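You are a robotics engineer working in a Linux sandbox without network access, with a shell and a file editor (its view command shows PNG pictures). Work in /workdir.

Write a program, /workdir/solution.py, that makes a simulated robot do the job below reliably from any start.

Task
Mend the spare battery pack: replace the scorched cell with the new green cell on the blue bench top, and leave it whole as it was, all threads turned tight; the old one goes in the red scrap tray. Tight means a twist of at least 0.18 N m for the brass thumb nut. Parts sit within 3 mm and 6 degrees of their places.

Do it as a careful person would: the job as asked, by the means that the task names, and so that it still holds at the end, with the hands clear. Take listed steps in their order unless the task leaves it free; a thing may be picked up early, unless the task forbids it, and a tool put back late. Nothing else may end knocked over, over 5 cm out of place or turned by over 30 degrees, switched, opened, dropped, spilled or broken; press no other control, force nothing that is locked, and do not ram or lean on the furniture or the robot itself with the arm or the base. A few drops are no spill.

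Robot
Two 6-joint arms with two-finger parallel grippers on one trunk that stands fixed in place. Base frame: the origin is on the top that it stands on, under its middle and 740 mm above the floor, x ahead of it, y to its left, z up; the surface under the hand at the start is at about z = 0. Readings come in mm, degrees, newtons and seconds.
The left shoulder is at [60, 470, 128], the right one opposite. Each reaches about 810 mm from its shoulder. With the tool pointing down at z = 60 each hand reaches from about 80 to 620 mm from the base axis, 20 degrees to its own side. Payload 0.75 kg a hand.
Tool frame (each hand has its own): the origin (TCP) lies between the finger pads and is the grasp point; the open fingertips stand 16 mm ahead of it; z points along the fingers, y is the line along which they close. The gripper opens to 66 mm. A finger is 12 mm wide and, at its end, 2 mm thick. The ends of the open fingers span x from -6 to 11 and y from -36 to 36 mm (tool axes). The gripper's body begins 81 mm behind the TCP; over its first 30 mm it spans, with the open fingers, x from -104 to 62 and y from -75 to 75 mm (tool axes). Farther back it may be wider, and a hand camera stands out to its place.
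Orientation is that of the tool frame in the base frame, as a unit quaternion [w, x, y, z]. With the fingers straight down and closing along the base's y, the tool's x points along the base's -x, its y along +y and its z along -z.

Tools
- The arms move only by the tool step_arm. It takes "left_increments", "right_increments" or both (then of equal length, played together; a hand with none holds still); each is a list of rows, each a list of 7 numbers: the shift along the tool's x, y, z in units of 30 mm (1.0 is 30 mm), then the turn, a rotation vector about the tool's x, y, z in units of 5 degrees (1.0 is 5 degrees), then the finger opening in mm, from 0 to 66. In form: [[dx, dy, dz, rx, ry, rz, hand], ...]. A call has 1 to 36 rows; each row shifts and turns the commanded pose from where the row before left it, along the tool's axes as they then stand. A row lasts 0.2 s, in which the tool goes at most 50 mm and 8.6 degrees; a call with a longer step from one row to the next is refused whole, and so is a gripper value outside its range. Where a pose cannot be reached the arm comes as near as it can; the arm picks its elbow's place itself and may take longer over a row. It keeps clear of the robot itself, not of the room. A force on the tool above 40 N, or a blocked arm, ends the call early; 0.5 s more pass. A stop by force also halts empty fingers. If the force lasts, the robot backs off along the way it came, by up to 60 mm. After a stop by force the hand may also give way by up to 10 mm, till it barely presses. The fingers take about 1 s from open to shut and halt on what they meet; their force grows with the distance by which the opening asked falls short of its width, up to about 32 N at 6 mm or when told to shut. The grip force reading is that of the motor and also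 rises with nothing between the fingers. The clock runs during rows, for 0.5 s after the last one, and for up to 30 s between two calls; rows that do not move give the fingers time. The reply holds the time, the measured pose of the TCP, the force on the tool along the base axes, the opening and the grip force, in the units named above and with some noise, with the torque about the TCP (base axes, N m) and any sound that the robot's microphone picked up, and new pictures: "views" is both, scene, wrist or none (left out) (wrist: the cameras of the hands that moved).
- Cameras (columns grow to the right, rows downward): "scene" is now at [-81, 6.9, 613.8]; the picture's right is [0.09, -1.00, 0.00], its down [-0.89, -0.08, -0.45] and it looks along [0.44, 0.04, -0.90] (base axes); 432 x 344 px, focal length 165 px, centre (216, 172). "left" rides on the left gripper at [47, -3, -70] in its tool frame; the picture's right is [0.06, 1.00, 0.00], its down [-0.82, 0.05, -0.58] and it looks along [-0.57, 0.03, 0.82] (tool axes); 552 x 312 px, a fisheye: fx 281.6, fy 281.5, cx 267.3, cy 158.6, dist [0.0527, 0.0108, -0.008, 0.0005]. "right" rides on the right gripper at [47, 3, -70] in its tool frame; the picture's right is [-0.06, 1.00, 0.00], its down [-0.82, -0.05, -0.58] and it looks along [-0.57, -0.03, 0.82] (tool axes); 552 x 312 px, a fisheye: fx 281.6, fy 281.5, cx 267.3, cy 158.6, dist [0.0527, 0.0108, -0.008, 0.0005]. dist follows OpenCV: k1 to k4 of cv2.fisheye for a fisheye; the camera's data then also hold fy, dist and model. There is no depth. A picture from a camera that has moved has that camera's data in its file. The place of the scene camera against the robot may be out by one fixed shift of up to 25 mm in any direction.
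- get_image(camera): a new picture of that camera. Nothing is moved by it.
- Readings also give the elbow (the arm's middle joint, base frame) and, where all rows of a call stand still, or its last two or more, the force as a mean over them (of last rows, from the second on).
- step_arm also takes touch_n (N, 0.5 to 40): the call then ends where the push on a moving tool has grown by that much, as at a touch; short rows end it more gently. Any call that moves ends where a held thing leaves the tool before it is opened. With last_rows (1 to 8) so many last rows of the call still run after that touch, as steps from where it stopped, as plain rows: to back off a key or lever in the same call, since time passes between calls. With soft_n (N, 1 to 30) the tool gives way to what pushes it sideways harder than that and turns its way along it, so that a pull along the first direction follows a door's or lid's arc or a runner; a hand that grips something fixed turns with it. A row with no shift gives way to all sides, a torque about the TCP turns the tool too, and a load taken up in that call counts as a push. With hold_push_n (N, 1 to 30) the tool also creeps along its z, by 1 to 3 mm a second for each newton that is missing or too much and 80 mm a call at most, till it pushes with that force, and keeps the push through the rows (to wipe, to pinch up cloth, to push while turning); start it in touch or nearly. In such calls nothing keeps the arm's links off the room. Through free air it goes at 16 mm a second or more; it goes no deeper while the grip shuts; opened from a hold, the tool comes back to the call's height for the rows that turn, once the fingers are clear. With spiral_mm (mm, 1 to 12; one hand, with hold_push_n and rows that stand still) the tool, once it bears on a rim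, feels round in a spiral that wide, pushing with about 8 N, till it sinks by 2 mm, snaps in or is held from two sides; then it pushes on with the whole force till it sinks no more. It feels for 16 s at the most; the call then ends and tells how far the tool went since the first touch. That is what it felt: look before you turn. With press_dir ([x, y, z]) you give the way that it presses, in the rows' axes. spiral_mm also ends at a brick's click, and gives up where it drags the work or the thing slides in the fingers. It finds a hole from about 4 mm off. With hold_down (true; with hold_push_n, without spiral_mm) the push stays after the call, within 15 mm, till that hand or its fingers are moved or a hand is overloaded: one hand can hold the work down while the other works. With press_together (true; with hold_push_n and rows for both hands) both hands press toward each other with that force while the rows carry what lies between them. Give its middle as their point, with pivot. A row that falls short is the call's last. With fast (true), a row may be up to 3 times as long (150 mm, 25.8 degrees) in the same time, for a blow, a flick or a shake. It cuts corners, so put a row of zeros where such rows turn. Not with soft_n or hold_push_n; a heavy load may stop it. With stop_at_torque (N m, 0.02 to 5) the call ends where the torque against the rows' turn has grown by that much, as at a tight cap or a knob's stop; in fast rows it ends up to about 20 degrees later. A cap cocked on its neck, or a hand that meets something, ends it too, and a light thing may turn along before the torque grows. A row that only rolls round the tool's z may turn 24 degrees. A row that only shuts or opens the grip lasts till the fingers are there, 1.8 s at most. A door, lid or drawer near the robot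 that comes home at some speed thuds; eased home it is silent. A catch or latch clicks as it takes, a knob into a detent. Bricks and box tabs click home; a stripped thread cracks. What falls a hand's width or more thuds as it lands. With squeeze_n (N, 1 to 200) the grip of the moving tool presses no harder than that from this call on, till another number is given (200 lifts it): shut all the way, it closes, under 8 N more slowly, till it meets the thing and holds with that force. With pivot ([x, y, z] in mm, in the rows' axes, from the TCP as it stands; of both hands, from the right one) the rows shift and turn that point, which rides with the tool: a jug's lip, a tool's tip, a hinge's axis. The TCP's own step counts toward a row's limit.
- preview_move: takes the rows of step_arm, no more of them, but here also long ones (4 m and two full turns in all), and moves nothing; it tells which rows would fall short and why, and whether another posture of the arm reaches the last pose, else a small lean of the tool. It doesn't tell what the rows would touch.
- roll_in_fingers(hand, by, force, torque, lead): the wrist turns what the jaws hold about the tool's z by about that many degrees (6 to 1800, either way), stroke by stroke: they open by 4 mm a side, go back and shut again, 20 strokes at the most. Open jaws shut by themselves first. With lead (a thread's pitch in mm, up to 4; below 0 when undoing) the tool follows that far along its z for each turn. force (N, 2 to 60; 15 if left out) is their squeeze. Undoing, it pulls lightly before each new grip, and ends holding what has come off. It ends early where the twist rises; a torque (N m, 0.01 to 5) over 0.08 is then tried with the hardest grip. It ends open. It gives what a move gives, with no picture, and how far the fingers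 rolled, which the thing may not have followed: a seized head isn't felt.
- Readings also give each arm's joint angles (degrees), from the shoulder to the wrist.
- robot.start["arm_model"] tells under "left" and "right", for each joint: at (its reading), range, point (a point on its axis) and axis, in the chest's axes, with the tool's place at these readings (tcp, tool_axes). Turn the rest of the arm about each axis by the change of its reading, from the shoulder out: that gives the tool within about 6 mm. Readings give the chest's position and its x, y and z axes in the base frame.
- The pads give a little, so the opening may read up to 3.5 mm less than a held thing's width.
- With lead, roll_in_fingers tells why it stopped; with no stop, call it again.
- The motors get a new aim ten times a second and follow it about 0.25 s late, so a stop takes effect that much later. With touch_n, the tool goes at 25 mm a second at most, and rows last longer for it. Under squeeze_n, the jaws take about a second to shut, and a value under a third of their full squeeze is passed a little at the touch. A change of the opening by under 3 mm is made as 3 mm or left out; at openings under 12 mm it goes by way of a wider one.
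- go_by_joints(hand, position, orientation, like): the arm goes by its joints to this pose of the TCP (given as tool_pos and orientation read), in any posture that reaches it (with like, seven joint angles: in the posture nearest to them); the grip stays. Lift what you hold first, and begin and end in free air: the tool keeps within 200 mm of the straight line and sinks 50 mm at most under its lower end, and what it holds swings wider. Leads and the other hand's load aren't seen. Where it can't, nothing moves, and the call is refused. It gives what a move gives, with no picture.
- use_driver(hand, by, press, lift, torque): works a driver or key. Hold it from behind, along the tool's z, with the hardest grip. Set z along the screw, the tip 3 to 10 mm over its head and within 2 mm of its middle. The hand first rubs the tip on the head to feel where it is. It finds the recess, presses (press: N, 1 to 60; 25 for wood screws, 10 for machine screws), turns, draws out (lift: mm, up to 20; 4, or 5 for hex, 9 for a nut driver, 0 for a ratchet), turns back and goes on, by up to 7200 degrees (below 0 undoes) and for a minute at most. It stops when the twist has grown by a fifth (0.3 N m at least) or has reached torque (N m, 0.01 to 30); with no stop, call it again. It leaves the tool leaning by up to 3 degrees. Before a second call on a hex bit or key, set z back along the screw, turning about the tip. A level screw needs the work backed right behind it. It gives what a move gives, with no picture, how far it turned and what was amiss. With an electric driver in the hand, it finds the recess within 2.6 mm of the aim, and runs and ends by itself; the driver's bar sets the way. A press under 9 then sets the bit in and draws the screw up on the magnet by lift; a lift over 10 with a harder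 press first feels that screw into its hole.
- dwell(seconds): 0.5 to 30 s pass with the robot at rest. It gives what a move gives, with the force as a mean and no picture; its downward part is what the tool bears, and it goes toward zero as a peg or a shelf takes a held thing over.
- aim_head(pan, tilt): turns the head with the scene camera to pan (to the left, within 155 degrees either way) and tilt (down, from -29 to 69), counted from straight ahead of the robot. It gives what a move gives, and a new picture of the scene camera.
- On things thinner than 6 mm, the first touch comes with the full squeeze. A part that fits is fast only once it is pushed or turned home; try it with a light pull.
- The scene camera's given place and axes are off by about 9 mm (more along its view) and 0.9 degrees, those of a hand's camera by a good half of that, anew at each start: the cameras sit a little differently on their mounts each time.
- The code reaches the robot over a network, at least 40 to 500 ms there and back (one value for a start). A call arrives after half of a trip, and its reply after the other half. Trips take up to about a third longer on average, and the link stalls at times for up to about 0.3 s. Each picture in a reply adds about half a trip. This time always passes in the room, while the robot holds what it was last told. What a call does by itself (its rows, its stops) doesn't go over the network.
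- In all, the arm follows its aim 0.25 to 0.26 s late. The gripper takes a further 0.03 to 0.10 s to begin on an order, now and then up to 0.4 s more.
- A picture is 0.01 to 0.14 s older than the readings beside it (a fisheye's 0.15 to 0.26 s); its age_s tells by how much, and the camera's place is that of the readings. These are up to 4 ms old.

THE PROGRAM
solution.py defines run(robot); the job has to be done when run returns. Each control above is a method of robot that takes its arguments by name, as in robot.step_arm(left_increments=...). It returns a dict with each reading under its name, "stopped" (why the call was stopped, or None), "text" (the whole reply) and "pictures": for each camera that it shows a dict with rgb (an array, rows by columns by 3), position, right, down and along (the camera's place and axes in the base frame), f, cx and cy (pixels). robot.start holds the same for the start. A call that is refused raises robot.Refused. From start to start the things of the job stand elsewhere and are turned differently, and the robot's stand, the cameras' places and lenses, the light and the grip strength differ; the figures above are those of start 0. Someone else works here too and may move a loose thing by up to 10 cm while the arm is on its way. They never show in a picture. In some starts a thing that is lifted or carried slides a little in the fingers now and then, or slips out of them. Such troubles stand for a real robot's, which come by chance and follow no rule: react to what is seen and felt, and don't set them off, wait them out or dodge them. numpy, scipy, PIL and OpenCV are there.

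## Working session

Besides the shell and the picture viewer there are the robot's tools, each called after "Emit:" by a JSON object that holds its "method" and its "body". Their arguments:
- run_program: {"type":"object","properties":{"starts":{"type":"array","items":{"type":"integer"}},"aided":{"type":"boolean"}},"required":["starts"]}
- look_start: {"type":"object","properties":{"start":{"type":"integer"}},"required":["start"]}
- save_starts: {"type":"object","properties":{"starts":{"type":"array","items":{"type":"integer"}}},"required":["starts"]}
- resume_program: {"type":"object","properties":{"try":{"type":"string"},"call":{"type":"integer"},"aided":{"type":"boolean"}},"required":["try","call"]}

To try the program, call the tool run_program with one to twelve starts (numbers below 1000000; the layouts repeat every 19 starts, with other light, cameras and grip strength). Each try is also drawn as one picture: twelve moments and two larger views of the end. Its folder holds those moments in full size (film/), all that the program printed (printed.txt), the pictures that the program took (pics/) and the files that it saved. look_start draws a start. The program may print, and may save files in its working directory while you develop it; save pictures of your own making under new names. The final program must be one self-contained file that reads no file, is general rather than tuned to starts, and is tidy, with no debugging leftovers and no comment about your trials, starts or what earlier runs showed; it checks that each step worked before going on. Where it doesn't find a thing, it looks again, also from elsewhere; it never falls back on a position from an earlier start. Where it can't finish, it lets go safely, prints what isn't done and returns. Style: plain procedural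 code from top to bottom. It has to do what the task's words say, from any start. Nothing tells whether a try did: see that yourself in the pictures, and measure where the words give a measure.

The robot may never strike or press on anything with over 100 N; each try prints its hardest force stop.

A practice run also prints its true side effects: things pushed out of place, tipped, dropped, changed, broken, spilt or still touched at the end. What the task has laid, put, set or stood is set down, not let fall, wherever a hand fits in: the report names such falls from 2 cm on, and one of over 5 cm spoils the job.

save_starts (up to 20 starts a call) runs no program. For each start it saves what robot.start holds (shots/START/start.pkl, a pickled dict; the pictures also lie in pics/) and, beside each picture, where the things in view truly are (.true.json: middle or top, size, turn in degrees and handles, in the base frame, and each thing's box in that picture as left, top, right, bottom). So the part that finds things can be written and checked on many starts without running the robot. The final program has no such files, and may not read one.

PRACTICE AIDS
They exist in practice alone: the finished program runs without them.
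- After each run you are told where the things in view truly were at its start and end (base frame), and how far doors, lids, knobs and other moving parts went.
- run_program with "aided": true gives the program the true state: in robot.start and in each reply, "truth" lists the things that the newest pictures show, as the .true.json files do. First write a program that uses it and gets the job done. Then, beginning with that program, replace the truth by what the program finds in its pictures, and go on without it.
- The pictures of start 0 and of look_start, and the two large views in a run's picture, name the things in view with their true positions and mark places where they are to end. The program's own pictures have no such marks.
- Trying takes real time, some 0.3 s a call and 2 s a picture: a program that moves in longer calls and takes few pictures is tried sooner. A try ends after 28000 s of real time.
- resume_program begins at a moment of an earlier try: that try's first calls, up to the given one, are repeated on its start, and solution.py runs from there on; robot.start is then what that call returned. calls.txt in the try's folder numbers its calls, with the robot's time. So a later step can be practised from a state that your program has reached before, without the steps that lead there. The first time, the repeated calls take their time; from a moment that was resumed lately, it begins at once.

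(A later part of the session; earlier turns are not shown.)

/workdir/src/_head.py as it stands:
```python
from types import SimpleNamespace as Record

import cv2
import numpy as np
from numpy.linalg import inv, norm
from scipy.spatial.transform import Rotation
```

```bash
cd /workdir && cat src/g_motion.py src/h_survey.py
```

```text
# ------------------------------------------------------------------ moving

class Trouble(Exception):
    """A step could not be done."""


def play(arm, rows, **options):
    reply = arm.robot.step_arm(**{arm.name + "_increments": [[float(v) for v in row] for row in rows]},
                               **options)
    take_readings(arm, reply)
    if arm.stopped:
        arm.aim = arm.joints
    log_call(arm, reply)  #DEV
    return reply


def still(arm, count=1):
    return [[0, 0, 0, 0, 0, 0, arm.opening]] * count


def set_opening(arm, opening, **options):
    if opening != arm.opening or options:
        arm.opening = opening
        play(arm, still(arm), **options)


def look(arm):
    return new_picture(arm, play(arm, still(arm), views="wrist")["pictures"][arm.name])


def reach_for(arm, goal):
    joints = joints_for(arm, goal)
    if joints is None:
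        raise Trouble(f"the {arm.name} arm cannot reach {np.round(goal[:3, 3])}")
    return joints


def path_poses(arm, start, end, count):
    """Poses on a line between two postures, bent round the trunk and the shoulder, rolling evenly."""
    first, last = forward(arm, start)[:3, 3], forward(arm, end)[:3, 3]
    poses = []
    for part in np.linspace(0, 1, count + 1):
        point = first + part * (last - first)
        for centre, room in ((np.zeros(2), 165), (arm.shoulder[:2], 240)):
            room = min(room, norm(first[:2] - centre), norm(last[:2] - centre))
            point[:2] = centre + (point[:2] - centre) * max(1, room / norm(point[:2] - centre))
        between = forward(arm, start + part * (end - start))
        swing = rotation((0, 0, bearing(arm, point) - bearing(arm, between[:3, 3])))
        poses.append(pose(point, swing @ between[:3, :3]))
    return poses


def drive(arm, aim, pace=30.0):
    """Move the commanded pose to that of these joint angles, by pace mm a row at most."""
    count, steps = 1, None
    while steps is None or norm(steps[:, :3], axis=1).max() > pace or norm(steps[:, 3:], axis=1).max() > 8:
        poses = path_poses(arm, arm.aim, aim, count)
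        steps = np.array([difference(a, b) for a, b in zip(poses, poses[1:])])
        count += 1 + count // 8
    rows = [[*step[:3] / 30, *step[3:] / 5, arm.opening] for step in steps]
    arm.aim = aim
    for first in range(0, len(rows), 36):
        play(arm, rows[first:first + 36])
        if arm.stopped:
            return False
    return True


def travel(arm, goal, pace=30.0):
    aim = reach_for(arm, goal)
    if not (drive(arm, aim, pace) or arm.load is not None and drive(arm, aim, pace)):
        raise Trouble(f"the {arm.name} arm was stopped on its way: {arm.stopped}")


def shift(arm, offset, pace=15.0):
    """Shift the tool from where it is, with the aim kept as far from it as it now is."""
    lag = arm.aim - arm.joints
    drive(arm, reach_for(arm, flat(*offset) @ tool_now(arm)) + lag, pace)


def rise(arm, height):
    if height > tool_now(arm)[2, 3] + 3:
        shift(arm, (0, 0, height - tool_now(arm)[2, 3]), 20.0)


def hop(arm, aim):
    """A short move by the joints, which repeats more exactly than rows do."""
    goal = forward(arm, aim)
    x, y, z, w = Rotation.from_matrix(goal[:3, :3]).as_quat().tolist()
    try:
        reply = arm.robot.go_by_joints(hand=arm.name, position=goal[:3, 3].tolist(), orientation=[w, x, y, z],
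                                       like=np.insert(aim, 2, 0).tolist())
    except arm.robot.Refused as refusal:
        print('REFUSED', refusal)  #DEV
        drive(arm, aim, 5.0)
        return
    take_readings(arm, reply)
    arm.aim = arm.joints if arm.stopped else aim
    log_call(arm, reply)  #DEV


def miss_of(arm, goal, points):
    """How far the farthest of some points that ride with the tool is from its place, across the upright."""
    offsets = placed(tool_now(arm), points) - placed(goal, points)
    return max(norm(offsets[:, :2], axis=1).max(), abs(offsets[:, 2]).max() / 2)


def settle(arm, goal, tolerance, points=((0, 0, 0),), back=(0, 0, 16)):
    """Bring the tool onto a pose in spite of sag and friction: each try comes from the same side."""
    wanted = reach_for(arm, goal)
    retreat = reach_for(arm, flat(*back) @ goal) - wanted
    retreat += np.where(abs(retreat) < 0.4, (0.6, 0, 0, 0.6, 0, 0.6), 0)
    if abs(wanted - arm.joints).max() > 8:
        drive(arm, wanted + retreat + arm.aim - arm.joints)
    lag = arm.aim - arm.joints
    for attempt in range(5):
        hop(arm, wanted + lag + retreat)
        hop(arm, wanted + lag)
        if miss_of(arm, goal, points) < tolerance * (1 + 0.25 * attempt):
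            break
        lag = lag + np.clip(wanted - arm.joints, -3, 3)
    log_settle(arm, goal, points, attempt)  #DEV


def glide(arm, goal, step=18.0):
    """Go on from a settled pose in short hops; returns how far the tool stays short of the goal."""
    start = goal.copy()
    start[:3, 3] = tool_now(arm)[:3, 3]
    way = goal[:3, 3] - start[:3, 3]
    direction, count = way / (norm(way) + 1e-9), int(norm(way) / step) + 1
    lag = arm.aim - arm.joints
    for left in np.linspace(1, 0, count + 1)[1:]:
        waypoint = flat(*(-left * way)) @ goal
        wanted = reach_for(arm, waypoint)
        hop(arm, wanted + lag)
        if gap(tool_now(arm), waypoint)[:3] @ direction > 3.5 or arm.stopped:
            break
        lag = lag + 0.6 * (wanted - arm.joints)
    log_settle(arm, goal, ((0, 0, 0),), 'glide')  #DEV
    return gap(tool_now(arm), goal)[:3] @ direction


def roll_rows(arm, angle):
    count = int(abs(angle) / 23.5) + 1
    return [[0, 0, 0, 0, 0, angle / count / 5, arm.opening]] * count

# ------------------------------------------------------------------ getting to know the bench

SAFE_HEIGHT = 155.0
GRID_STEP = 5.0
GRID = np.mgrid[-120:620:GRID_STEP, -760:760:GRID_STEP].transpose(1, 2, 0)
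LOOKOUTS = ((285, 350, 0), (250, 250, -95), (210, 290, 180))
MORE_LOOKOUTS = ((230, 120, -90), (280, 420, 70), (150, 220, -150), (300, 200, -30))


def lookout(arm, x, y, yaw):
    side = np.sign(arm.shoulder[1])
    return tool_pose((x, side * y, 305), side * yaw)


def go_home(arm):
    move_over(arm, lookout(arm, 290, 440, 0))


def sag_allowance(arm, goal):
    return 0.1 * max(radius_of(arm, placed(goal, (0, 0, -200))) - 400, 0)


def move_over(arm, goal):
    """Go to a pose; for more than a short way, pass over everything that stands on the bench."""
    here, goal = tool_now(arm), raised(goal, sag_allowance(arm, goal))
    hanging = 16.0 if arm.load is None else max(here[2, 3] - (here @ arm.hold)[2, 3], 16.0)
    height = SAFE_HEIGHT + hanging
    if norm(gap(here, goal)[:2]) > 25 or norm(gap(here, goal)[3:]) > 20:
        rise(arm, height)
        if goal[2, 3] < height - 3:
            travel(arm, raised(goal, height + sag_allowance(arm, goal) - goal[2, 3]))
    travel(arm, goal)


def viewpoint(arm, target, roll, offset, height):
    """A pose near a point from which the camera sees it just ahead of the fingertips."""
    swing = bearing(arm, target)
    spot = placed(flat(*target[:2], 0, swing), (*offset, 0))[:2] - arm.shoulder[:2]
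    spot = arm.shoulder[:2] + spot * np.clip(norm(spot), 260, 440) / norm(spot)
    tool = tool_pose((*spot * max(1, 170 / norm(spot)), height), swing + roll)
    sight = tool[:3, :3] @ rotation((0, -24, 0))[:, 2]
    toward = target - placed(tool, arm.mount[:3, 3])
    axis = np.cross(sight, toward / norm(toward))
    return pose(tool[:3, 3], rotation(np.degrees(axis)) @ tool[:3, :3])


def seek(arm, thing, around=None):
    """Look for a thing from high above its last place, then from all over the arm's side of the bench."""
    around = thing.pose if around is None else around
    views = [viewpoint(arm, around[:3, 3], roll, (-30, 0), 270) for roll in (0, 70)]
    for view in views + [lookout(arm, *spot) for spot in LOOKOUTS + MORE_LOOKOUTS]:
        if strain_of(arm, view) < 15:
            move_over(arm, view)
            picture = look(arm)
            if locate(arm, picture, thing, 120, around) or locate(arm, picture, thing, 420, around):
                return
    raise Trouble(f"the {thing.name} cannot be found")


def survey(job, arm):
    """Calibrate the arm on its own fingers and on the pack, and map the free bench top."""
    set_opening(arm, 66.0)
    pictures, pack = [], job.pack
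    for number, spot in enumerate(LOOKOUTS + MORE_LOOKOUTS, 1):
        travel(arm, lookout(arm, *spot), 45.0)
        pictures.append(look(arm))
        if number >= len(LOOKOUTS) and calibrate_mount(arm, pictures):
            break
    else:
        raise Trouble(f"the {arm.name} camera does not show its fingers")
    middle = flat(190, 130)
    if pack.pose is None and not any(locate(arm, picture, pack, 320, middle) for picture in pictures):
        seek(arm, pack, middle)
    seen = 0
    for roll, offset, height in ((-20, (-70, 0), 285), (-100, (-10, -70), 250), (-35, (-120, -90), 230),
                                 (35, (-120, 90), 275), (100, (0, 60), 245), (40, (-20, 0), 220)):
        view = viewpoint(arm, placed(pack.pose, (0, 0, 90)), roll, offset, height)
        if strain_of(arm, view) < 15:
            travel(arm, view, 45.0)
            pictures.append(look(arm))
            seen += locate(arm, pictures[-1], pack) is not None
    if seen < 2:
        seek(arm, pack)
    for picture in pictures:
        points = placed(inv(camera_of(arm, picture)), np.dstack([GRID, np.zeros(GRID.shape[:2])]))
        job.free |= (colour_votes(picture, "blue", project(picture, points)) > 0.9) & (norm(points, axis=2) < 700)


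def grid_cells(points):
    cells = np.rint((points[..., :2] - GRID[0, 0]) / GRID_STEP).astype(int)
    return np.clip(cells, 0, np.array(GRID.shape[:2]) - 1)


def room_map(job, but, taller_than):
    """For each cell of the bench map, the distance to the nearest obstacle."""
    free = job.free.astype(np.uint8)
    for thing in [job.pack, *job.parts.values(), *job.nuts]:
        if thing is not but and max(b.top for b in thing.shape) > taller_than:
            corners = grid_cells(placed(thing.pose, footprint(thing.shape)))
            cv2.fillConvexPoly(free, cv2.convexHull(corners[:, ::-1].astype(np.int32)), 0)
    return cv2.distanceTransform(free, cv2.DIST_L2, 5) * GRID_STEP


def footprint(shape):
    plan, _ = outline(shape[0], 12)
    return np.c_[np.vstack([plan, plan * (1, 0)]), np.zeros(2 * len(plan))]


def free_spot(job, arm):
    """The best pose on the bench for the held thing, with room for it and for the gripper above it."""
    thing, here = arm.load, tool_now(arm)
    grip = inv(arm.hold)
    body = placed(grip, np.mgrid[-104:63:20.75, -75:76:25, -81:-80].reshape(3, -1).T)
    room, headroom = room_map(job, thing, 0), room_map(job, thing, 60)
    spots = GRID[::2, ::2].reshape(-1, 2)
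    spots = spots[(abs(radius_of(arm, spots) - 335) < 115) & (spots[:, 1] * np.sign(arm.shoulder[1]) > 90)]
    bearings = bearing(arm, spots.T)
    roll_now = wrapped(heading(here) + 180 - bearing(arm, here[:3, 3]))
    best, best_score = None, -np.inf
    for yaw in range(0, 360, 10):
        turned = flat(0, 0, 0, yaw)
        clear, above = (area[tuple(grid_cells(spots[:, None] + placed(turned, points)[:, :2]).T)].min(0)
                        for area, points in ((room, footprint(thing.shape)), (headroom, body)))
        roll = wrapped(heading(turned @ grip) + 180 - bearings)
        score = (np.minimum(clear, 50) + 0.7 * np.minimum(above, 30) - 0.05 * abs(radius_of(arm, spots) - 320)
                 - 0.03 * norm(spots - here[:2, 3], axis=1) - 0.04 * abs(roll - roll_now))
        score[(clear < 24) | (above <= 0) | (abs(roll) > 150)] = -np.inf
        if score.max() > best_score:
            best, best_score = flat(*spots[score.argmax()], 0, yaw), score.max()
    if best is None:
        raise Trouble(f"the bench has no room for the {thing.name}")
    return best
```

```bash
cd /workdir && cat src/i_handle.py src/j_nuts.py
```

```text
# ------------------------------------------------------------------ handling parts

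# For each kind of thing: the tool's height over its foot, its width, the opening to come with, its top.
GRIPS = {"nut": (20.0, 26.0, 42.0, 16.0), "hood": (95.0, 55.0, 66.0, 102.0), "board": (26.5, 24.0, 42.0, 23.0),
         "spacer": (18.5, 44.0, 60.0, 14.0), "old cell": (67.0, 32.0, 48.0, 70.0),
         "new cell": (67.0, 32.0, 48.0, 70.0)}
# How high over its seat a part first meets the studs or the cup's rim.
ENTRIES = {"nut": 4.0, "hood": 13.0, "board": 36.5, "spacer": 42.0, "new cell": 14.0}
# Shifts (along, across) and turns with which a part that does not go in is tried again.
FEELS = ((0, 0, 0), (0, 0, 0), (1.1, 0, 0), (-1.1, 0, 0), (0, 1.1, 0), (0, -1.1, 0), (0, 0, 0.7), (0, 0, -0.7),
         (1.3, 1.3, 0), (-1.3, -1.3, 0), (1.3, -1.3, 0), (-1.3, 1.3, 0))


class Dropped(Trouble):
    """The thing is not in the fingers."""


def dress_pack(job):
    """Give the pack the shape that it has with the parts now on it."""
    inner = [disc(16, CUP_TOP, 83.4, x=x, weight=0.2) for k, x in enumerate(SLOT_X) if k != job.empty_slot]
    shape = BASE + inner
    for name in ("spacer", "board", "hood"):
        part = job.parts[name]
        if part.spot is not None:
            shape = (BASE if name == "hood" else shape) + lifted(part.shape, SEAT[name], weight=0.25)
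    for nut in job.nuts:
        if nut.spot is not None:
            shape = shape + lifted(NUT, nut.spot[2, 3], nut.spot[0, 3], weight=0.5)
    job.pack.shape = shape
    job.left.tracking = job.right.tracking = False


def key_points(thing):
    return np.array([(x, 0, 8) for x in STUD_X] if thing.turns == 180 else [(0, 0, 0)], float)


def top_grip(name, yaw, pitch):
    """The tool's pose in a thing's axes when it holds it from above."""
    return tool_pose((0, 0, GRIPS[name][0]), yaw, pitch) @ pose((-2.5, 0, 0))


def best_grip(arm, name, place, lift):
    """The grip along a thing's length that the arm reaches best, there and lifted."""
    pitches = {"hood": (10, 18), "nut": (0,)}.get(name, (0, 10, 18))
    grips = [top_grip(name, yaw, pitch) for yaw in (0, 180) for pitch in pitches]

    def cost(grip):
        goal = place @ grip
        strain = strain_of(arm, goal) + strain_of(arm, raised(goal, lift))
        return strain + (0.05 * abs(joints_for(arm, goal)[5]) if strain < 1000 else 0) + 30 * abs(grip[2, 0])

    return min(grips, key=cost)


def refresh(job, arm, thing, picture):
    """Update a thing's pose from a picture, by way of the pack if it sits there."""
    if thing.spot is None:
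        return locate(arm, picture, thing) is not None
    found = locate(arm, picture, job.pack) is not None
    thing.pose = job.pack.pose @ thing.spot
    return found


def approach(job, arm, thing, grip, clearance):
    """Bring the open hand round a thing, looking at it anew on the way. grip() is its pose in the thing's axes."""
    if thing.spot is not None:
        thing.pose = job.pack.pose @ thing.spot
    for _ in range(6):
        goal = thing.pose @ grip()
        move_over(arm, raised(goal, clearance + 45))
        if not refresh(job, arm, thing, look(arm)):
            seek(arm, thing if thing.spot is None else job.pack)
            thing.pose = thing.pose if thing.spot is None else job.pack.pose @ thing.spot
            continue
        if norm(gap(goal, thing.pose @ grip())[:3]) > 20:
            continue
        for _ in range(3):
            goal = thing.pose @ grip()
            settle(arm, raised(goal, clearance), 0.9)
            if not refresh(job, arm, thing, look(arm)):
                break
            miss = norm(gap(goal, thing.pose @ grip())[:3])
            if miss < 2.0 and glide(arm, thing.pose @ grip()) < 4:
                return
            if not 2.0 <= miss <= 10:
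                break
        shift(arm, (0, 0, 40))
    raise Trouble(f"the hand does not get round the {thing.name}")


def holds(arm, name):
    return -4.5 < arm.width - GRIPS[name][1] < 2.0


def close_on(arm, thing):
    set_opening(arm, 0.0, squeeze_n=200)
    if not holds(arm, thing.name):
        set_opening(arm, GRIPS[thing.name][2])
        return False
    arm.load, arm.hold = thing, inv(tool_now(arm)) @ thing.pose
    return True


def check_load(arm):
    """Take a picture and see how the load sits; returns the picture with the load masked out."""
    for _ in range(2):
        picture = look(arm)
        if not holds(arm, arm.load.name):
            break
        if locate_load(arm, picture):
            mask_load(arm, picture)
            return picture
    if holds(arm, arm.load.name):
        mask_load(arm, picture)
        return picture
    thing, arm.load = arm.load, None
    thing.pose = tool_now(arm) @ arm.hold
    raise Dropped(f"the {thing.name} slipped out of the {arm.name} hand")


def release(arm):
    thing, arm.load = arm.load, None
    thing.pose = tool_now(arm) @ arm.hold
    set_opening(arm, GRIPS[thing.name][2])


def pick(job, arm, thing, grip):
    """Take a thing up and lift it clear of the studs."""
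    _, _, opening, top = GRIPS[thing.name]
    for _ in range(3):
        set_opening(arm, max(opening, 56.0))
        approach(job, arm, thing, grip, top - GRIPS[thing.name][0] + 26)
        if close_on(arm, thing):
            break
        shift(arm, (0, 0, 40))
    else:
        raise Trouble(f"the {thing.name} cannot be gripped")
    check_load(arm)
    lift_off(job, arm)


def lift_off(job, arm):
    thing = arm.load
    on_pack, thing.spot = thing.spot is not None, None
    if thing.name == "old cell" and on_pack:
        job.empty_slot = job.slot
    shift(arm, (0, 0, STUD_TOP + 22 - thing.pose[2, 3] if on_pack else 25), 12.0)
    if on_pack:
        dress_pack(job)
    check_load(arm)


def set_down(arm, place):
    move_over(arm, raised(place @ inv(arm.hold), 32))
    check_load(arm)
    glide(arm, raised(place @ inv(arm.hold), -0.5), 12.0)
    name = arm.load.name
    release(arm)
    shift(arm, (0, 0, GRIPS[name][3] - GRIPS[name][0] + 70))


def park(job, arm):
    thing = arm.load
    set_down(arm, free_spot(job, arm))
    thing.yaw = heading(tool_now(arm)) + 180
    if not locate(arm, look(arm), thing):
        seek(arm, thing)


def sight_pack(job, arm, spot, height):
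    """With the load in hand, find the pack afresh from over the place where the load goes."""
    for attempt in range(5):
        goal = raised(job.pack.pose @ spot @ inv(arm.hold), height)
        views = [goal @ pose((-22, 0, 0))]
        if arm.load.turns == 180:
            views = [pose(goal[:3, 3], rotation((0, 0, roll)) @ goal[:3, :3]) @ pose((15, 0, 0)) for roll in (65, -65)]
            views.sort(key=lambda view: strain_of(arm, view) - norm(placed(view, (-104, 0, 0))[:2]).clip(0, 150))
        before = job.pack.pose
        move_over(arm, raised(views[attempt % len(views)], 15 * attempt))
        if locate(arm, check_load(arm), job.pack) and norm(gap(before, job.pack.pose)[:2]) < 15:
            return
    raise Trouble(f"the pack does not show beside the {arm.load.name}")


def lagging(arm, place):
    """How far the held thing, by a fresh picture, stays above a pose at its higher end."""
    check_load(arm)
    points = key_points(arm.load)
    return (placed(tool_now(arm) @ arm.hold, points) - placed(place, points))[:, 2].max()


def insert(job, arm, spot):
    """Lower the held part onto its seat in the pack, feeling for the way in, and let go."""
    thing = arm.load
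    entry, over = ENTRIES[thing.name], STUD_TOP + 10 - spot[2, 3]
    for number, (along, across, yaw) in enumerate(FEELS):
        if number % 4 == 0:
            sight_pack(job, arm, spot, over + 16)
            move_over_studs(arm, raised(job.pack.pose @ spot @ inv(arm.hold), over + 8))
        place = job.pack.pose @ spot @ flat(along, across, 0, yaw)
        points = placed(arm.hold, key_points(thing))
        if thing.name == "hood" and (tool_now(arm) @ arm.hold)[2, 3] > 90:
            settle(arm, raised(place @ inv(arm.hold), over - 4), 0.5, points)
        else:
            settle(arm, raised(place @ inv(arm.hold), entry + 4), 0.35, points)
        glide(arm, raised(place @ inv(arm.hold), max(entry - 5, -0.7)))
        if lagging(arm, raised(place, max(entry - 5, 0))) < 2.4:
            if entry > 5:
                glide(arm, raised(place @ inv(arm.hold), -0.7))
            if entry < 5 or lagging(arm, place) < 2.0:
                break
        log_note('blocked', number)  #DEV
        low = (tool_now(arm) @ arm.hold)[2, 3] - spot[2, 3]
        shift(arm, (0, 0, over + 10 - low if number % 4 == 3 or low > entry + 8 else entry + 8 - low), 10.0)
        check_load(arm)
    else:
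        raise Trouble(f"the {thing.name} does not go onto its seat")
    release(arm)
    shift(arm, (0, 0, GRIPS[thing.name][3] - GRIPS[thing.name][0] + 70))
    thing.spot = spot


def move_over_studs(arm, goal):
    travel(arm, raised(goal, sag_allowance(arm, goal)))


def sits_right(job, arm, thing):
    """Does a picture show the part on its seat?"""
    picture = look(arm)
    dress_pack(job)
    if not refresh(job, arm, thing, picture):
        return False
    seat = thing.pose
    if not locate(arm, picture, thing, 12):
        return False
    offsets = placed(thing.pose, key_points(thing)) - placed(seat, key_points(thing))
    log_note('sits', thing.name, offsets.ravel())  #DEV
    return abs(offsets).max() < 2.8

# ------------------------------------------------------------------ the thumb nuts

TIGHT_READING = 0.30


def nut_arm(job, stud_x):
    point = placed(job.pack.pose, (stud_x, 0, 0))
    left, right = radius_of(job.left, point), radius_of(job.right, point)
    return job.left if left < 480 or left < right else job.right


def rolled_grip(arm, nut, roll):
    """The grip on a nut's axis at which the last joint reads about roll."""
    yaw = bearing(arm, nut.pose[:3, 3]) + roll + arm.errors[5] - heading(nut.pose)
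    return tool_pose((0, 0, GRIPS["nut"][0]), yaw)


def roll_range(arm, nut):
    """The widest span of the last joint over which the gripper's body keeps clear of the trunk."""
    rolls = np.arange(-155, 156, 5.0)
    trunk = np.array([inv(nut.pose @ rolled_grip(arm, nut, roll))[:2, 3] for roll in rolls])
    clear = norm(trunk - np.clip(trunk, (-90, -55), (50, 55)), axis=1) > 40
    ends = np.flatnonzero(np.diff(np.r_[False, clear, False])).reshape(-1, 2)
    if not len(ends):
        raise Trouble("a nut is too near the robot's trunk")
    first, last = ends[np.diff(ends).argmax()]
    return rolls[first], rolls[last - 1]


def nut_height(job, arm, nut):
    """Rise off a nut on its stud and measure by a picture how high it sits; None if it is not there."""
    def support(height):
        nut.spot = flat(nut.stud_x, 0, height)
        dress_pack(job)
        return fit_thing(arm, picture, job.pack, job.pack.pose).support

    shift(arm, (0, 0, 30))
    picture = look(arm)
    height = max(np.arange(SEAT["nut"], NUT_REST + 0.1), key=support)
    support(height)
    log_note('nut height', height)  #DEV
    if refresh(job, arm, nut, picture) and colour_match(picture, NUT, inv(camera_of(arm, picture)) @ nut.pose) > 0.6:
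        return height
    return None


def turn_nut(job, arm, nut, turns):
    """Turn a nut stroke by stroke, down the stud if turns > 0; True once the twist rises on the way down."""
    low, high = roll_range(arm, nut)
    set_opening(arm, 56.0)
    approach(job, arm, nut, lambda: rolled_grip(arm, nut, high if turns > 0 else low), 22)
    stroke, height = np.sign(turns) * (high - low), nut.spot[2, 3]
    for _ in range(int(np.ceil(360 * turns / stroke))):
        set_opening(arm, 0.0, squeeze_n=25)
        if not holds(arm, "nut"):
            set_opening(arm, 42.0)
            return False
        play(arm, roll_rows(arm, stroke), **({"stop_at_torque": 0.1} if turns > 0 else {}))
        if arm.stopped:
            set_opening(arm, 38.0)
            nut.spot = flat(nut.spot[0, 3], 0, height)
            return turns > 0
        sink = height - np.clip(height - stroke / 360, SEAT["nut"], NUT_REST)
        height, arm.opening = height - sink, 38.0
        play(arm, still(arm) + [[0, 0, sink / 30, 0, 0, 0, arm.opening]] + roll_rows(arm, -stroke))
        arm.aim = arm.joints if arm.stopped else reach_for(
            arm, raised(forward(arm, arm.aim + arm.errors[:6]), -sink))
    nut.spot = flat(nut.spot[0, 3], 0, height)
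    return False


def unscrew(job, arm, nut):
    for _ in range(4):
        turn_nut(job, arm, nut, nut.spot[2, 3] - NUT_REST - 0.7)
        height = nut_height(job, arm, nut)
        if height is not None and height > NUT_REST - 1.2:
            return
    raise Trouble("a nut does not come undone")


def tighten(job, arm, nut):
    """Twist a seated nut in small steps, with the hardest grip, until the reading shows it tight."""
    low, high = roll_range(arm, nut)
    set_opening(arm, 56.0)
    approach(job, arm, nut, lambda: rolled_grip(arm, nut, min(high, (low + high) / 2 + 40)), 22)
    for _ in range(4):
        start, most = arm.aim, 0.0
        set_opening(arm, 0.0, squeeze_n=200)
        for _ in range(20):
            play(arm, roll_rows(arm, 3) + still(arm, 3))
            arm.aim = arm.joints if arm.stopped else arm.aim - (0, 0, 0, 0, 0, 3)
            most = max(most, -arm.twist)
            log_note('twist', round(arm.twist, 2), arm.joints[5], arm.width)  #DEV
            if most >= TIGHT_READING or most > 0.2 and -arm.twist < most - 0.08 or arm.stopped:
                break
        set_opening(arm, 38.0)
        if most >= TIGHT_READING:
            return True
        drive(arm, start)
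    return most > 0.25


def screw_down(job, arm, nut):
    for _ in range(4):
        seated = turn_nut(job, arm, nut, nut.spot[2, 3] - SEAT["nut"] + 2.0)
        height = nut_height(job, arm, nut)
        if seated and height is not None and height < SEAT["nut"] + 1.5 and tighten(job, arm, nut):
            shift(arm, (0, 0, 45))
            return
    raise Trouble("a nut does not turn tight")
```

```bash
cd /workdir && cat src/k_cells.py src/l_run.py dev/devlog.py dev/build.py
```

```text
# ------------------------------------------------------------------ the cells
# A cell's z points along it, to the end that is up in the pack.

HANDOVER = pose((200, 30, 200), (-45, 0, 0)) @ flat(0, 0, -CELL_LENGTH / 2)
SIDE_GRIP = tool_pose((-6, 0, 19), 0, 90)
LYING = pose(turn=(0, 90, 0)) @ flat(0, 0, -CELL_LENGTH / 2)


def read_slots(job):
    """Find the scorched cell's slot and, from its neighbours, whether the red end belongs up there."""
    arm, pack = job.left, job.pack
    ring = np.array([placed(flat(0, 0, 83.6, yaw), (10.5, 0, 0)) for yaw in range(0, 360, 12)])
    votes = {colour: np.zeros(4) for colour in ("red", "dark", "seen")}
    for roll, offset in ((0, (-20, 0)), (60, (-20, 0)), (-60, (-40, 0)), (110, (0, 0)), (-110, (0, 0))):
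        view = viewpoint(arm, placed(pack.pose, (0, 0, 80)), roll, offset, 235)
        if strain_of(arm, view) > 15:
            continue
        move_over(arm, view)
        picture = look(arm)
        if not locate(arm, picture, pack):
            continue
        for k, x in enumerate(SLOT_X):
            pixels = project(picture, placed(inv(camera_of(arm, picture)) @ pack.pose, ring + (x, 0, 0)))
            red = colour_votes(picture, "red", pixels) > 0.5
            dull = sample(picture.rgb, pixels).max(2) < 0.75 * np.median(picture.rgb[picture.colours["blue"], 1])
            clear = sample(picture.clear, pixels) > 0.99
            votes["red"][k] += (red & ~dull).sum()
            votes["dark"][k] += (dull & clear).sum()
            votes["seen"][k] += clear.sum()
        log_note('slots', votes)  #DEV
        if votes["seen"].min() >= 20:
            dark, red = votes["dark"] / votes["seen"], votes["red"] / votes["seen"]
            slot = int(dark.argmax())
            same = np.array([(k - slot) % 2 == 0 for k in range(4) if k != slot])
            says_up = (np.delete(red, slot) > 0.4) == same
            if dark[slot] > 0.6 and np.delete(dark, slot).max() < 0.4 and len(set(says_up)) == 1:
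                return slot, bool(says_up[0])
    raise Trouble("the scorched cell cannot be told from the others")


def hand_over(job, giver, taker, left_grip):
    """Pass the cell between the hands over the middle of the bench."""
    cell = giver.load
    grips = {"left": left_grip, "right": flat(0, 0, 0, 90) @ SIDE_GRIP}
    yaw = heading(grips[giver.name] @ giver.hold)
    set_opening(taker, 58.0)
    move_over(taker, HANDOVER @ grips[taker.name] @ pose((0, 0, -130)))
    move_over(giver, HANDOVER @ flat(0, 0, 0, yaw) @ inv(giver.hold))
    check_load(giver)
    giver.hold = giver.hold @ flat(0, 0, 0, -yaw)
    cell.pose, cell.doubt = tool_now(giver) @ giver.hold, np.array([8, 8, 5, 2, 2, 2])
    for standoff in (70, 95, 55, 110):
        travel(taker, cell.pose @ grips[taker.name] @ pose((0, 0, -standoff)))
        if locate(taker, look(taker), cell, 40):
            break
    else:
        raise Trouble(f"the {taker.name} hand does not see the {cell.name}")
    for _ in range(3):
        goal = cell.pose @ grips[taker.name]
        settle(taker, goal @ pose((0, 0, -36)), 1.0, back=-16 * goal[:3, 2])
        if locate(taker, look(taker), cell, 12) and norm(gap(goal, cell.pose @ grips[taker.name])[:3]) < 2.5:
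            break
    glide(taker, cell.pose @ grips[taker.name])
    if not close_on(taker, cell):
        raise Trouble(f"the {taker.name} hand does not get hold of the {cell.name}")
    giver.load = None
    set_opening(giver, 58.0)
    shift(giver, -110 * tool_now(giver)[:3, 2], 25.0)
    cell.doubt = new_thing(cell.name, cell.shape, 0).doubt
    check_load(taker)


def exchange_cells(job):
    left, right, pack = job.left, job.right, job.pack
    job.slot, red_up = read_slots(job)
    spot = flat(SLOT_X[job.slot], 0, SEAT["cell"])
    grip = best_grip(left, "old cell", pack.pose @ spot, SAFE_HEIGHT - SEAT["cell"])
    left_grip = flat(0, 0, 0, -heading(grip) + 180) @ grip

    old = new_thing("old cell", OLD_CELL, 0)
    old.spot = spot
    pick(job, left, old, lambda: grip)
    hand_over(job, left, right, left_grip)
    tray = new_thing("scrap tray", TRAY, 180)
    find_on_bench(right, tray, flat(250, -250))
    places = [tray.pose @ flat(0, 0, TRAY_FLOOR + 16, yaw) @ LYING @ flat(0, 0, 0, -90) for yaw in (0, 180)]
    set_down(right, min(places, key=lambda place: abs(reach_for(right, place @ inv(right.hold))[5])))

    shape = NEW_CELL if red_up else [Record(**{**vars(b), "bottom": CELL_LENGTH - b.top,
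                                               "top": CELL_LENGTH - b.bottom}) for b in NEW_CELL]
    new = new_thing("new cell", shape, 360)
    find_on_bench(right, new, flat(200, -150, CRADLE_HEIGHT) @ LYING)
    for _ in range(3):
        set_opening(right, 44.0)
        approach(job, right, new, lambda: SIDE_GRIP, 38)
        if close_on(right, new):
            break
        shift(right, (0, 0, 50))
    else:
        raise Trouble("the new cell cannot be gripped")
    new.turns = 0
    lift_off(job, right)
    hand_over(job, right, left, left_grip)
    go_home(right)
    insert(job, left, spot @ flat(0, 0, 0, heading(grip @ left.hold)))
    job.empty_slot = None
    log_note('cell sits', sits_right(job, left, new))  #DEV


def find_on_bench(arm, thing, around):
    seek(arm, thing, around)

# ------------------------------------------------------------------ the job

def new_job(robot):
    job = Record(left=new_arm(robot, "left"), right=new_arm(robot, "right"), pack=new_thing("pack", BASE, 180),
                 free=np.zeros(GRID.shape[:2], bool), slot=None, empty_slot=None)
    job.pack.doubt = np.array([8, 8, 0.3, 0.15, 0.15, 4])
    job.parts = {name: new_thing(name, shape, 180)
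                 for name, shape in (("spacer", SPACER), ("board", BOARD), ("hood", HOOD))}
    job.nuts = [new_thing("nut", NUT, 0) for _ in STUD_X]
    for name, part in job.parts.items():
        part.spot = flat(0, 0, SEAT[name])
    for nut, x in zip(job.nuts, STUD_X):
        nut.spot, nut.stud_x = flat(x, 0, SEAT["nut"]), x
    dress_pack(job)
    return job


def other(job, arm):
    return job.right if arm is job.left else job.left


def use(job, arm):
    """Get the other arm out of the way."""
    if radius_of(other(job, arm), tool_now(other(job, arm))[:3, 3]) > 260 or tool_now(other(job, arm))[2, 3] < 280:
        go_home(other(job, arm))
    return arm


def look_round(job):
    go_home(job.right)
    survey(job, job.left)
    go_home(job.left)
    survey(job, job.right)
    for thing in [*job.parts.values(), *job.nuts]:
        thing.pose = job.pack.pose @ thing.spot


def take_off_nut(job, nut):
    arm = nut.arm = use(job, nut_arm(job, nut.stud_x))
    unscrew(job, arm, nut)
    low, high = roll_range(arm, nut)
    pick(job, arm, nut, lambda: rolled_grip(arm, nut, np.clip(0, low, high)) @ pose((-2, 0, 0)))
    park(job, arm)


def take_off(job, part):
    arm = use(job, job.left)
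    part.grip = best_grip(arm, part.name, job.pack.pose @ part.spot, SAFE_HEIGHT - SEAT[part.name])
    pick(job, arm, part, lambda: part.grip)
    park(job, arm)


def put_back(job, part):
    arm = use(job, job.left)
    pick(job, arm, part, lambda: part.grip)
    insert(job, arm, flat(0, 0, SEAT[part.name]))
    if not sits_right(job, arm, part):
        raise Trouble(f"the {part.name} does not sit right")


def put_back_nut(job, nut):
    arm = use(job, nut.arm)
    grip = inv(nut.pose) @ tool_pose(nut.pose[:3, 3] + (0, 0, GRIPS["nut"][0]), nut.yaw) @ pose((-2, 0, 0))
    pick(job, arm, nut, lambda: grip)
    spot = flat(nut.stud_x, 0, NUT_REST)
    nut.pose = job.pack.pose @ spot
    low, high = roll_range(arm, nut)
    insert(job, arm, spot @ flat(0, 0, 0, heading(rolled_grip(arm, nut, np.clip(0, low, high)) @ arm.hold)))
    nut.spot = spot
    dress_pack(job)
    screw_down(job, arm, nut)


def steps_of(job):
    parts = job.parts
    return [("look round", look_round, ()),
            *(("take off a nut", take_off_nut, (nut,)) for nut in job.nuts),
            *((f"take off the {name}", take_off, (parts[name],)) for name in ("hood", "board", "spacer")),
            ("exchange the cells", exchange_cells, ()),
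            *((f"put back the {name}", put_back, (parts[name],)) for name in ("spacer", "board", "hood")),
            *(("screw on a nut", put_back_nut, (nut,)) for nut in job.nuts)]


def run(robot):
    job = new_job(robot)
    job = dev_start(robot, job)  #DEV
    steps = steps_of(job)
    for number, (_, step, things) in enumerate(steps):
        if dev_skip(job, number, _): continue  #DEV
        try:
            step(job, *things)
        except (Trouble, robot.Refused) as trouble:
            print(f"Stopped: {trouble}. Not done: {', '.join(name for name, _, _ in steps[number:])}.")
            log_note('STOPPED', trouble); look(job.left); look(job.right)  #DEV
            return
    go_home(job.left)
    go_home(job.right)
    print("The pack is mended.")
# ---- development only
import pickle, time, traceback, os
np.set_printoptions(suppress=True, precision=2, linewidth=220)
DEV = Record(calls=0, t=0.0, truth=None, pics=[], force=0, trace=[], resume=None)
OUT = open('log.txt', 'w', buffering=1)
def log_note(*a): print(f'  [{DEV.calls}]', *a, file=OUT)
def log_call(arm, reply):
    DEV.calls += 1; DEV.t = reply['time_s']; DEV.F = reply[arm.name + '_ft_force']
    DEV.trace.append(dict(call=DEV.calls, t=DEV.t, name=arm.name, aim=arm.aim.copy(), joints=arm.joints.copy(), tool=tool_now(arm), F=DEV.F, T=reply[arm.name + '_torque'], width=arm.width, grip=reply[arm.name + '_grasp_force'], stopped=arm.stopped, by=[f.name for f in traceback.extract_stack()][-7:-2]))
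    if arm.stopped: log_note('STOP', arm.name, arm.stopped[:110], DEV.F)
    for l in reply['text'].split('\n'):
        if any(k in l for k in ('sound', 'heard', 'short', 'click', 'thud', 'crack')): log_note('TEXT', l[:200])
    if reply.get('pictures'):
        DEV.truth = reply.get('truth')
        DEV.pics.append(dict(call=DEV.calls, name=arm.name, joints=arm.joints, width=arm.width, errors=arm.errors.copy(), hold=arm.hold, load=arm.load and arm.load.name, truth=DEV.truth, mount=arm.mount))
def fits_text(fits): return ' '.join('%.2f/%.2f/%d%s' % (f.share, f.colour, f.support, 't' if getattr(f, 'tracked', 0) else '') for f in sorted(fits, key=lambda f: -f.merit)[:3])
def log_fits(arm, picture, thing, fits, fit):
    DEV.pics[-1].setdefault('fits', []).append((thing.name, thing.shape, None if fit is None else fit.relative, None if thing.pose is None else inv(camera_of(arm, picture)) @ thing.pose))
    if fit is None: log_note(arm.name[0], 'NO', thing.name, fits_text(fits)); return
    P = fit.pose; d = '' if thing.pose is None else gap(thing.pose, P)
    log_note(arm.name[0], thing.name, P[:3, 3].round(1), round(heading(P), 1), 'd', d, fits_text(fits), *(['e', fit.state[:6]] if thing.name == 'pack' else []))
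def log_hold(arm, picture, fits, fit):
    DEV.pics[-1].setdefault('fits', []).append(('hold', arm.load.shape, None if fit is None else fit.relative, inv(mount_of(arm)) @ arm.hold))
    log_note(arm.name[0], 'hold', arm.load.name, 'w', arm.width, 'NO' if fit is None else gap(arm.hold, mount_of(arm) @ fit.relative), fits_text(fits))
def log_settle(arm, goal, points, attempt):
    log_note(arm.name[0], 'settle', attempt, gap(goal, tool_now(arm)), 'F', DEV.F)
def dev_start(robot, job):
    now = robot.start['time_s']
    if now < 1: return job
    import glob
    best = None
    for f in sorted(glob.glob('/workdir/runs/*/job*.pkl')):
        got = pickle.load(open(f, 'rb'))
        if len(got) < 3: continue
        miss = norm(got[0].left.joints - job.left.joints) + norm(got[0].right.joints - job.right.joints) + abs(got[2] - now) + 10 * norm(got[0].left.mount[:3, 3] - job.left.mount[:3, 3]) * 0
        if best is None or miss < best[0]: best = miss, f, got
    print('resuming', best[:2])
    job, DEV.calls, DEV.t = best[2]; DEV.resume = int(best[1].split('job')[-1][:-4])
    job.left.robot = job.right.robot = robot
    return job


def dev_skip(job, number, name):
    if DEV.resume and number < DEV.resume: return True
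    robot = job.left.robot; job.left.robot = job.right.robot = None
    pickle.dump((job, DEV.calls, DEV.t), open(f'job{number}.pkl', 'wb')); job.left.robot = job.right.robot = robot
    print(f'== {number} {name} call {DEV.calls} t {DEV.t} cpu {time.process_time():.0f}', file=OUT); print(f'{number}:{DEV.calls}', end=' ')
    return number >= UNTIL
real_run = run
def run(robot):
    try: real_run(robot)
    except Exception: print(traceback.format_exc()[-700:]); log_note(traceback.format_exc())
    pickle.dump(DEV.pics, open('pics.pkl', 'wb')); pickle.dump(DEV.trace, open('trace.pkl', 'wb')); print('end call', DEV.calls, 't', DEV.t)
import sys,glob,re
src=''.join(open(f).read() for f in ['/workdir/src/_head.py']+sorted(glob.glob('/workdir/src/[a-y]_*.py')))
a=dict(x.split('=') for x in sys.argv[1:] if '=' in x)
if 'final' in sys.argv: src=''.join(l for l in src.splitlines(True) if '#DEV' not in l)
else:
    res=(f"/workdir/runs/{a['run']}/job{a['step']}.pkl",int(a['step'])) if 'run' in a else None
    src+=f"\nRESUME={res}\nUNTIL={a.get('until',99)}\n"+open('/workdir/dev/devlog.py').read()
    if 'extra' in a: src+=open(a['extra']).read()
compile(src,'solution.py','exec'); open('/workdir/solution.py','w').write(src); print(len(src.splitlines()),'lines')
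```

```bash
cd /workdir && cat dev/core.py dev/sf.py dev/an.py dev/tr.py dev/ed.py dev/mont.py; ls runs; ls runs/020_start9 | head -30; du -sh runs
```

```text
import pickle,glob,sys,time
for f in ['_head']+sorted(p.split('/')[-1][:-3] for p in glob.glob('/workdir/src/[a-y]_*.py')): exec(compile(open(f'/workdir/src/{f}.py').read(),f,'exec'))
np.set_printoptions(suppress=True, precision=2, linewidth=200)
sys.path.insert(0,'/workdir/dev')
from mont import mont
def ovl(pic,pts,rel,s=2,img=None,col=(0,255,0)):
    if img is None: img=cv2.resize(np.ascontiguousarray(pic.lens['rgb'][...,::-1]),None,fx=s,fy=s,interpolation=cv2.INTER_CUBIC)
    X=placed(rel,pts)
    for u in (project(pic,X[X[:,2]>1])+.5)*s-.5: cv2.circle(img,tuple(int(v) for v in np.round(np.clip(u,-1e3,1e4)*16)),10,col,-1,cv2.LINE_AA,4)
    return img
def flipall(ims): return [np.ascontiguousarray(i[::-1,::-1]) for i in ims]
def dataset(run,h,start=None):
    L=pickle.load(open(f'/workdir/runs/{run}/log.pkl','rb')); st=L[0] if start is None else pickle.load(open(f'/workdir/shots/{start}/start.pkl','rb'))
    arm=new_arm(Record(start=st),h); P=[]
    for i,r in enumerate(L[1:]):
        if h in r.get('pictures',{}):
            take_readings(arm,r.get('state',r)); p=new_picture(arm,r['pictures'][h]); p.i=i+1; p.truth=r.get('truth'); P.append(p)
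    return arm,P
DEBUG=False
import json,os,builtins
for _n in ('log_note','log_call','log_fits','log_hold','log_settle'): globals()[_n]=lambda *a,**k: None
def run_job(run,step):
    return pickle.load(open(f'/workdir/runs/{run}/job{step}.pkl','rb'))[0]
def run_pics(run):
    out={}
    for p in pickle.load(open(f'/workdir/runs/{run}/pics.pkl','rb')): out[p['call']]=p
    return out
def run_picture(run,call,arm=None,P=None):
    P=P or run_pics(run); p=P[call]
    if arm is None:
        job=run_job(run,sorted(int(f.split('job')[-1][:-4]) for f in glob.glob(f'/workdir/runs/{run}/job*.pkl'))[0]); arm=getattr(job,p['name'])
    fs=sorted((x for x in glob.glob(f'/workdir/runs/{run}/pics/*.json') if 'true' not in x and not x.split('/')[-1].startswith('000')),key=lambda x:int(x.split('/')[-1].split('_')[0]))
    f=fs[len(fs)-len(P)+sorted(P).index(call)][:-5]
    lens=json.load(open(f+'.json')); lens['rgb']=cv2.imread(f+'.png')[...,::-1]
    arm.joints,arm.width,arm.errors,arm.hold=p['joints'],p['width'],p['errors'].copy(),p['hold']
    pic=new_picture(arm,lens); pic.info=p; pic.file=f
    return arm,pic
def show_fits(run,calls,cols=2,s=1.5,plain=False):
    P=run_pics(run); ims=[]
    for c in calls:
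        c=min(P,key=lambda k:abs(k-c-0.1)); arm,pic=run_picture(run,c,P=P); img=ovl(pic,np.zeros((0,3)),np.eye(4),s)
        for name,shape,rel,prior in ([] if plain else pic.info.get('fits',[])):
            r=rel if rel is not None else prior
            if r is None: continue
            pts=visible_edges(shape,inv(r)[:3,3],3)[0]; img=ovl(pic,pts,r,s,img,(0,255,0) if rel is not None else (0,0,255))
        img=flipall([img])[0]; cv2.putText(img,f'{run} {c}',(4,16),cv2.FONT_HERSHEY_SIMPLEX,0.5,(0,255,255),1); ims.append(img)
    mont(ims,'/workdir/dev/a.png',cols,1)
import sys; exec(open('/workdir/dev/core.py').read())
import argparse
p=argparse.ArgumentParser(); p.add_argument('run'); p.add_argument('calls',nargs='+',type=int); p.add_argument('-c',type=int,default=2); p.add_argument('-s',type=float,default=1.5); p.add_argument('-p',action='store_true')
a=p.parse_args(); os.path.exists('/workdir/dev/a.png') and os.remove('/workdir/dev/a.png'); show_fits(a.run,a.calls,a.c,a.s,a.p)
import sys,re,glob
# anomalies of a run: python3 dev/an.py 020 [starts] [from=step] [to=step]
a=dict(x.split('=') for x in sys.argv[1:] if '=' in x); args=[x for x in sys.argv[1:] if '=' not in x]
for d in sorted(glob.glob(f'/workdir/runs/{args[0]}_start*'),key=lambda d:int(d.split('start')[-1])):
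    s=d.split('start')[-1]
    if args[1:] and s not in args[1:]: continue
    print('-----',s); step=0
    for l in open(d+'/log.txt'):
        l=re.sub(r' +',' ',l.rstrip()); l=l.split(' e [')[0]
        if l.startswith('=='): step=int(l.split()[1]); continue
        if not int(a.get('from',0))<=step<=int(a.get('to',99)): continue
        v=re.findall(r'\[([-\d. e+]+)\]',l); v=[[float(x) for x in q.split()] for q in v]; six=[q for q in v if len(q)==6]
        show=any(k in l for k in (' NO','STOP','TEXT','blocked','REFUSED','Error','File','!'))
        if ' hold ' in l and six and (max(map(abs,six[0][:3]))>float(a.get('hold',2.5))): show=True
        elif ' d [' in l and six and step>0 and max(map(abs,six[0][:3]))>float(a.get('d',4.5)): show=True
        elif 'settle' in l and six and (max(map(abs,six[0][:2]))>1.8 or abs(six[0][2])>3 or re.search('settle [34]',l)): show=True
        if show: print(step,l[:int(a.get('w',135))])
import pickle,numpy as np,sys
np.set_printoptions(suppress=True, precision=2, linewidth=220, floatmode='fixed')
for t in pickle.load(open(f'/workdir/runs/{sys.argv[1]}/trace.pkl','rb')):
    if int(sys.argv[2])<=t['call']<=int(sys.argv[3]): print(t['call'],t['name'][0],t['tool'][:3,3].round(1),'q',t['joints'],'aim-q',t['aim']-t['joints'],t['F'],t['width'],t['by'][-2:], *([t['T']] if len(sys.argv)>4 else []))
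def sub(f,a,b):
    f=f if '/' in f else '/workdir/src/'+f+'.py'
    s=open(f).read(); assert s.count(a)==1,(f,a,s.count(a)); open(f,'w').write(s.replace(a,b))
def func(f,name,new):
    import re
    f=f if '/' in f else '/workdir/src/'+f+'.py'
    s=open(f).read(); m=re.search(r'^def '+name+r'\(.*?(?=^\S|\Z)',s.replace('\ndef '+name+'(','\ndef '+name+'('),re.S|re.M)
    i=m.start(); j=re.compile(r'^\S',re.M).search(s,s.index('\n',i)+1); j=j.start() if j else len(s)
    new=new.strip('\n'); open(f,'w').write((s[:i]+(new+'\n\n\n' if new else '')+s[j:]).rstrip('\n')+'\n')
import sys, cv2, numpy as np
def mont(files, out, cols=2, scale=1.5, rot=True, label=True):
    ims=[]
    for f in files:
        a=cv2.imread(f) if isinstance(f,str) else f
        if isinstance(f,str) and rot and ('left' in f or 'right' in f): a=a[::-1,::-1].copy()
        a=cv2.resize(a,None,fx=scale,fy=scale,interpolation=cv2.INTER_CUBIC if scale>=1 else cv2.INTER_AREA)
        if label and isinstance(f,str): cv2.putText(a,f.split('/')[-1][:-4],(4,16),cv2.FONT_HERSHEY_SIMPLEX,0.55,(0,255,255),1,cv2.LINE_AA)
        ims.append(a)
    H=max(i.shape[0] for i in ims); W=max(i.shape[1] for i in ims)
    rows=(len(ims)+cols-1)//cols
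    M=np.zeros((rows*H,cols*W,3),np.uint8)
    for k,a in enumerate(ims):
        M[k//cols*H:k//cols*H+a.shape[0],k%cols*W:k%cols*W+a.shape[1]]=a
    cv2.imwrite(out,M)
if __name__=='__main__':
    import argparse
    p=argparse.ArgumentParser(); p.add_argument('files',nargs='+'); p.add_argument('-o',default='/workdir/dev/a.png'); p.add_argument('-c',type=int,default=2); p.add_argument('-s',type=float,default=1.5); p.add_argument('--norot',action='store_true')
    a=p.parse_args(); mont(a.files,a.o,a.c,a.s,not a.norot)
002_start1
003_start7
004_start7
005_start0
005_start16
005_start4
006_start0
007_start0
008_start0
009_start0
010_start0
011_start0
012_start0
013_start0
014_start0
015_start0
016_start0
017_start0
018_start0
019_start0
019_start1
019_start4
020_start0
020_start1
020_start10
020_start11
020_start12
020_start2
020_start3
020_start5
020_start6
020_start7
020_start8
020_start9
calls.txt
film
film.png
job0.pkl
job1.pkl
job2.pkl
job3.pkl
job4.pkl
job5.pkl
job6.pkl
log.txt
pics
pics.pkl
printed.txt
solution.py
trace.pkl
525M	runs
```

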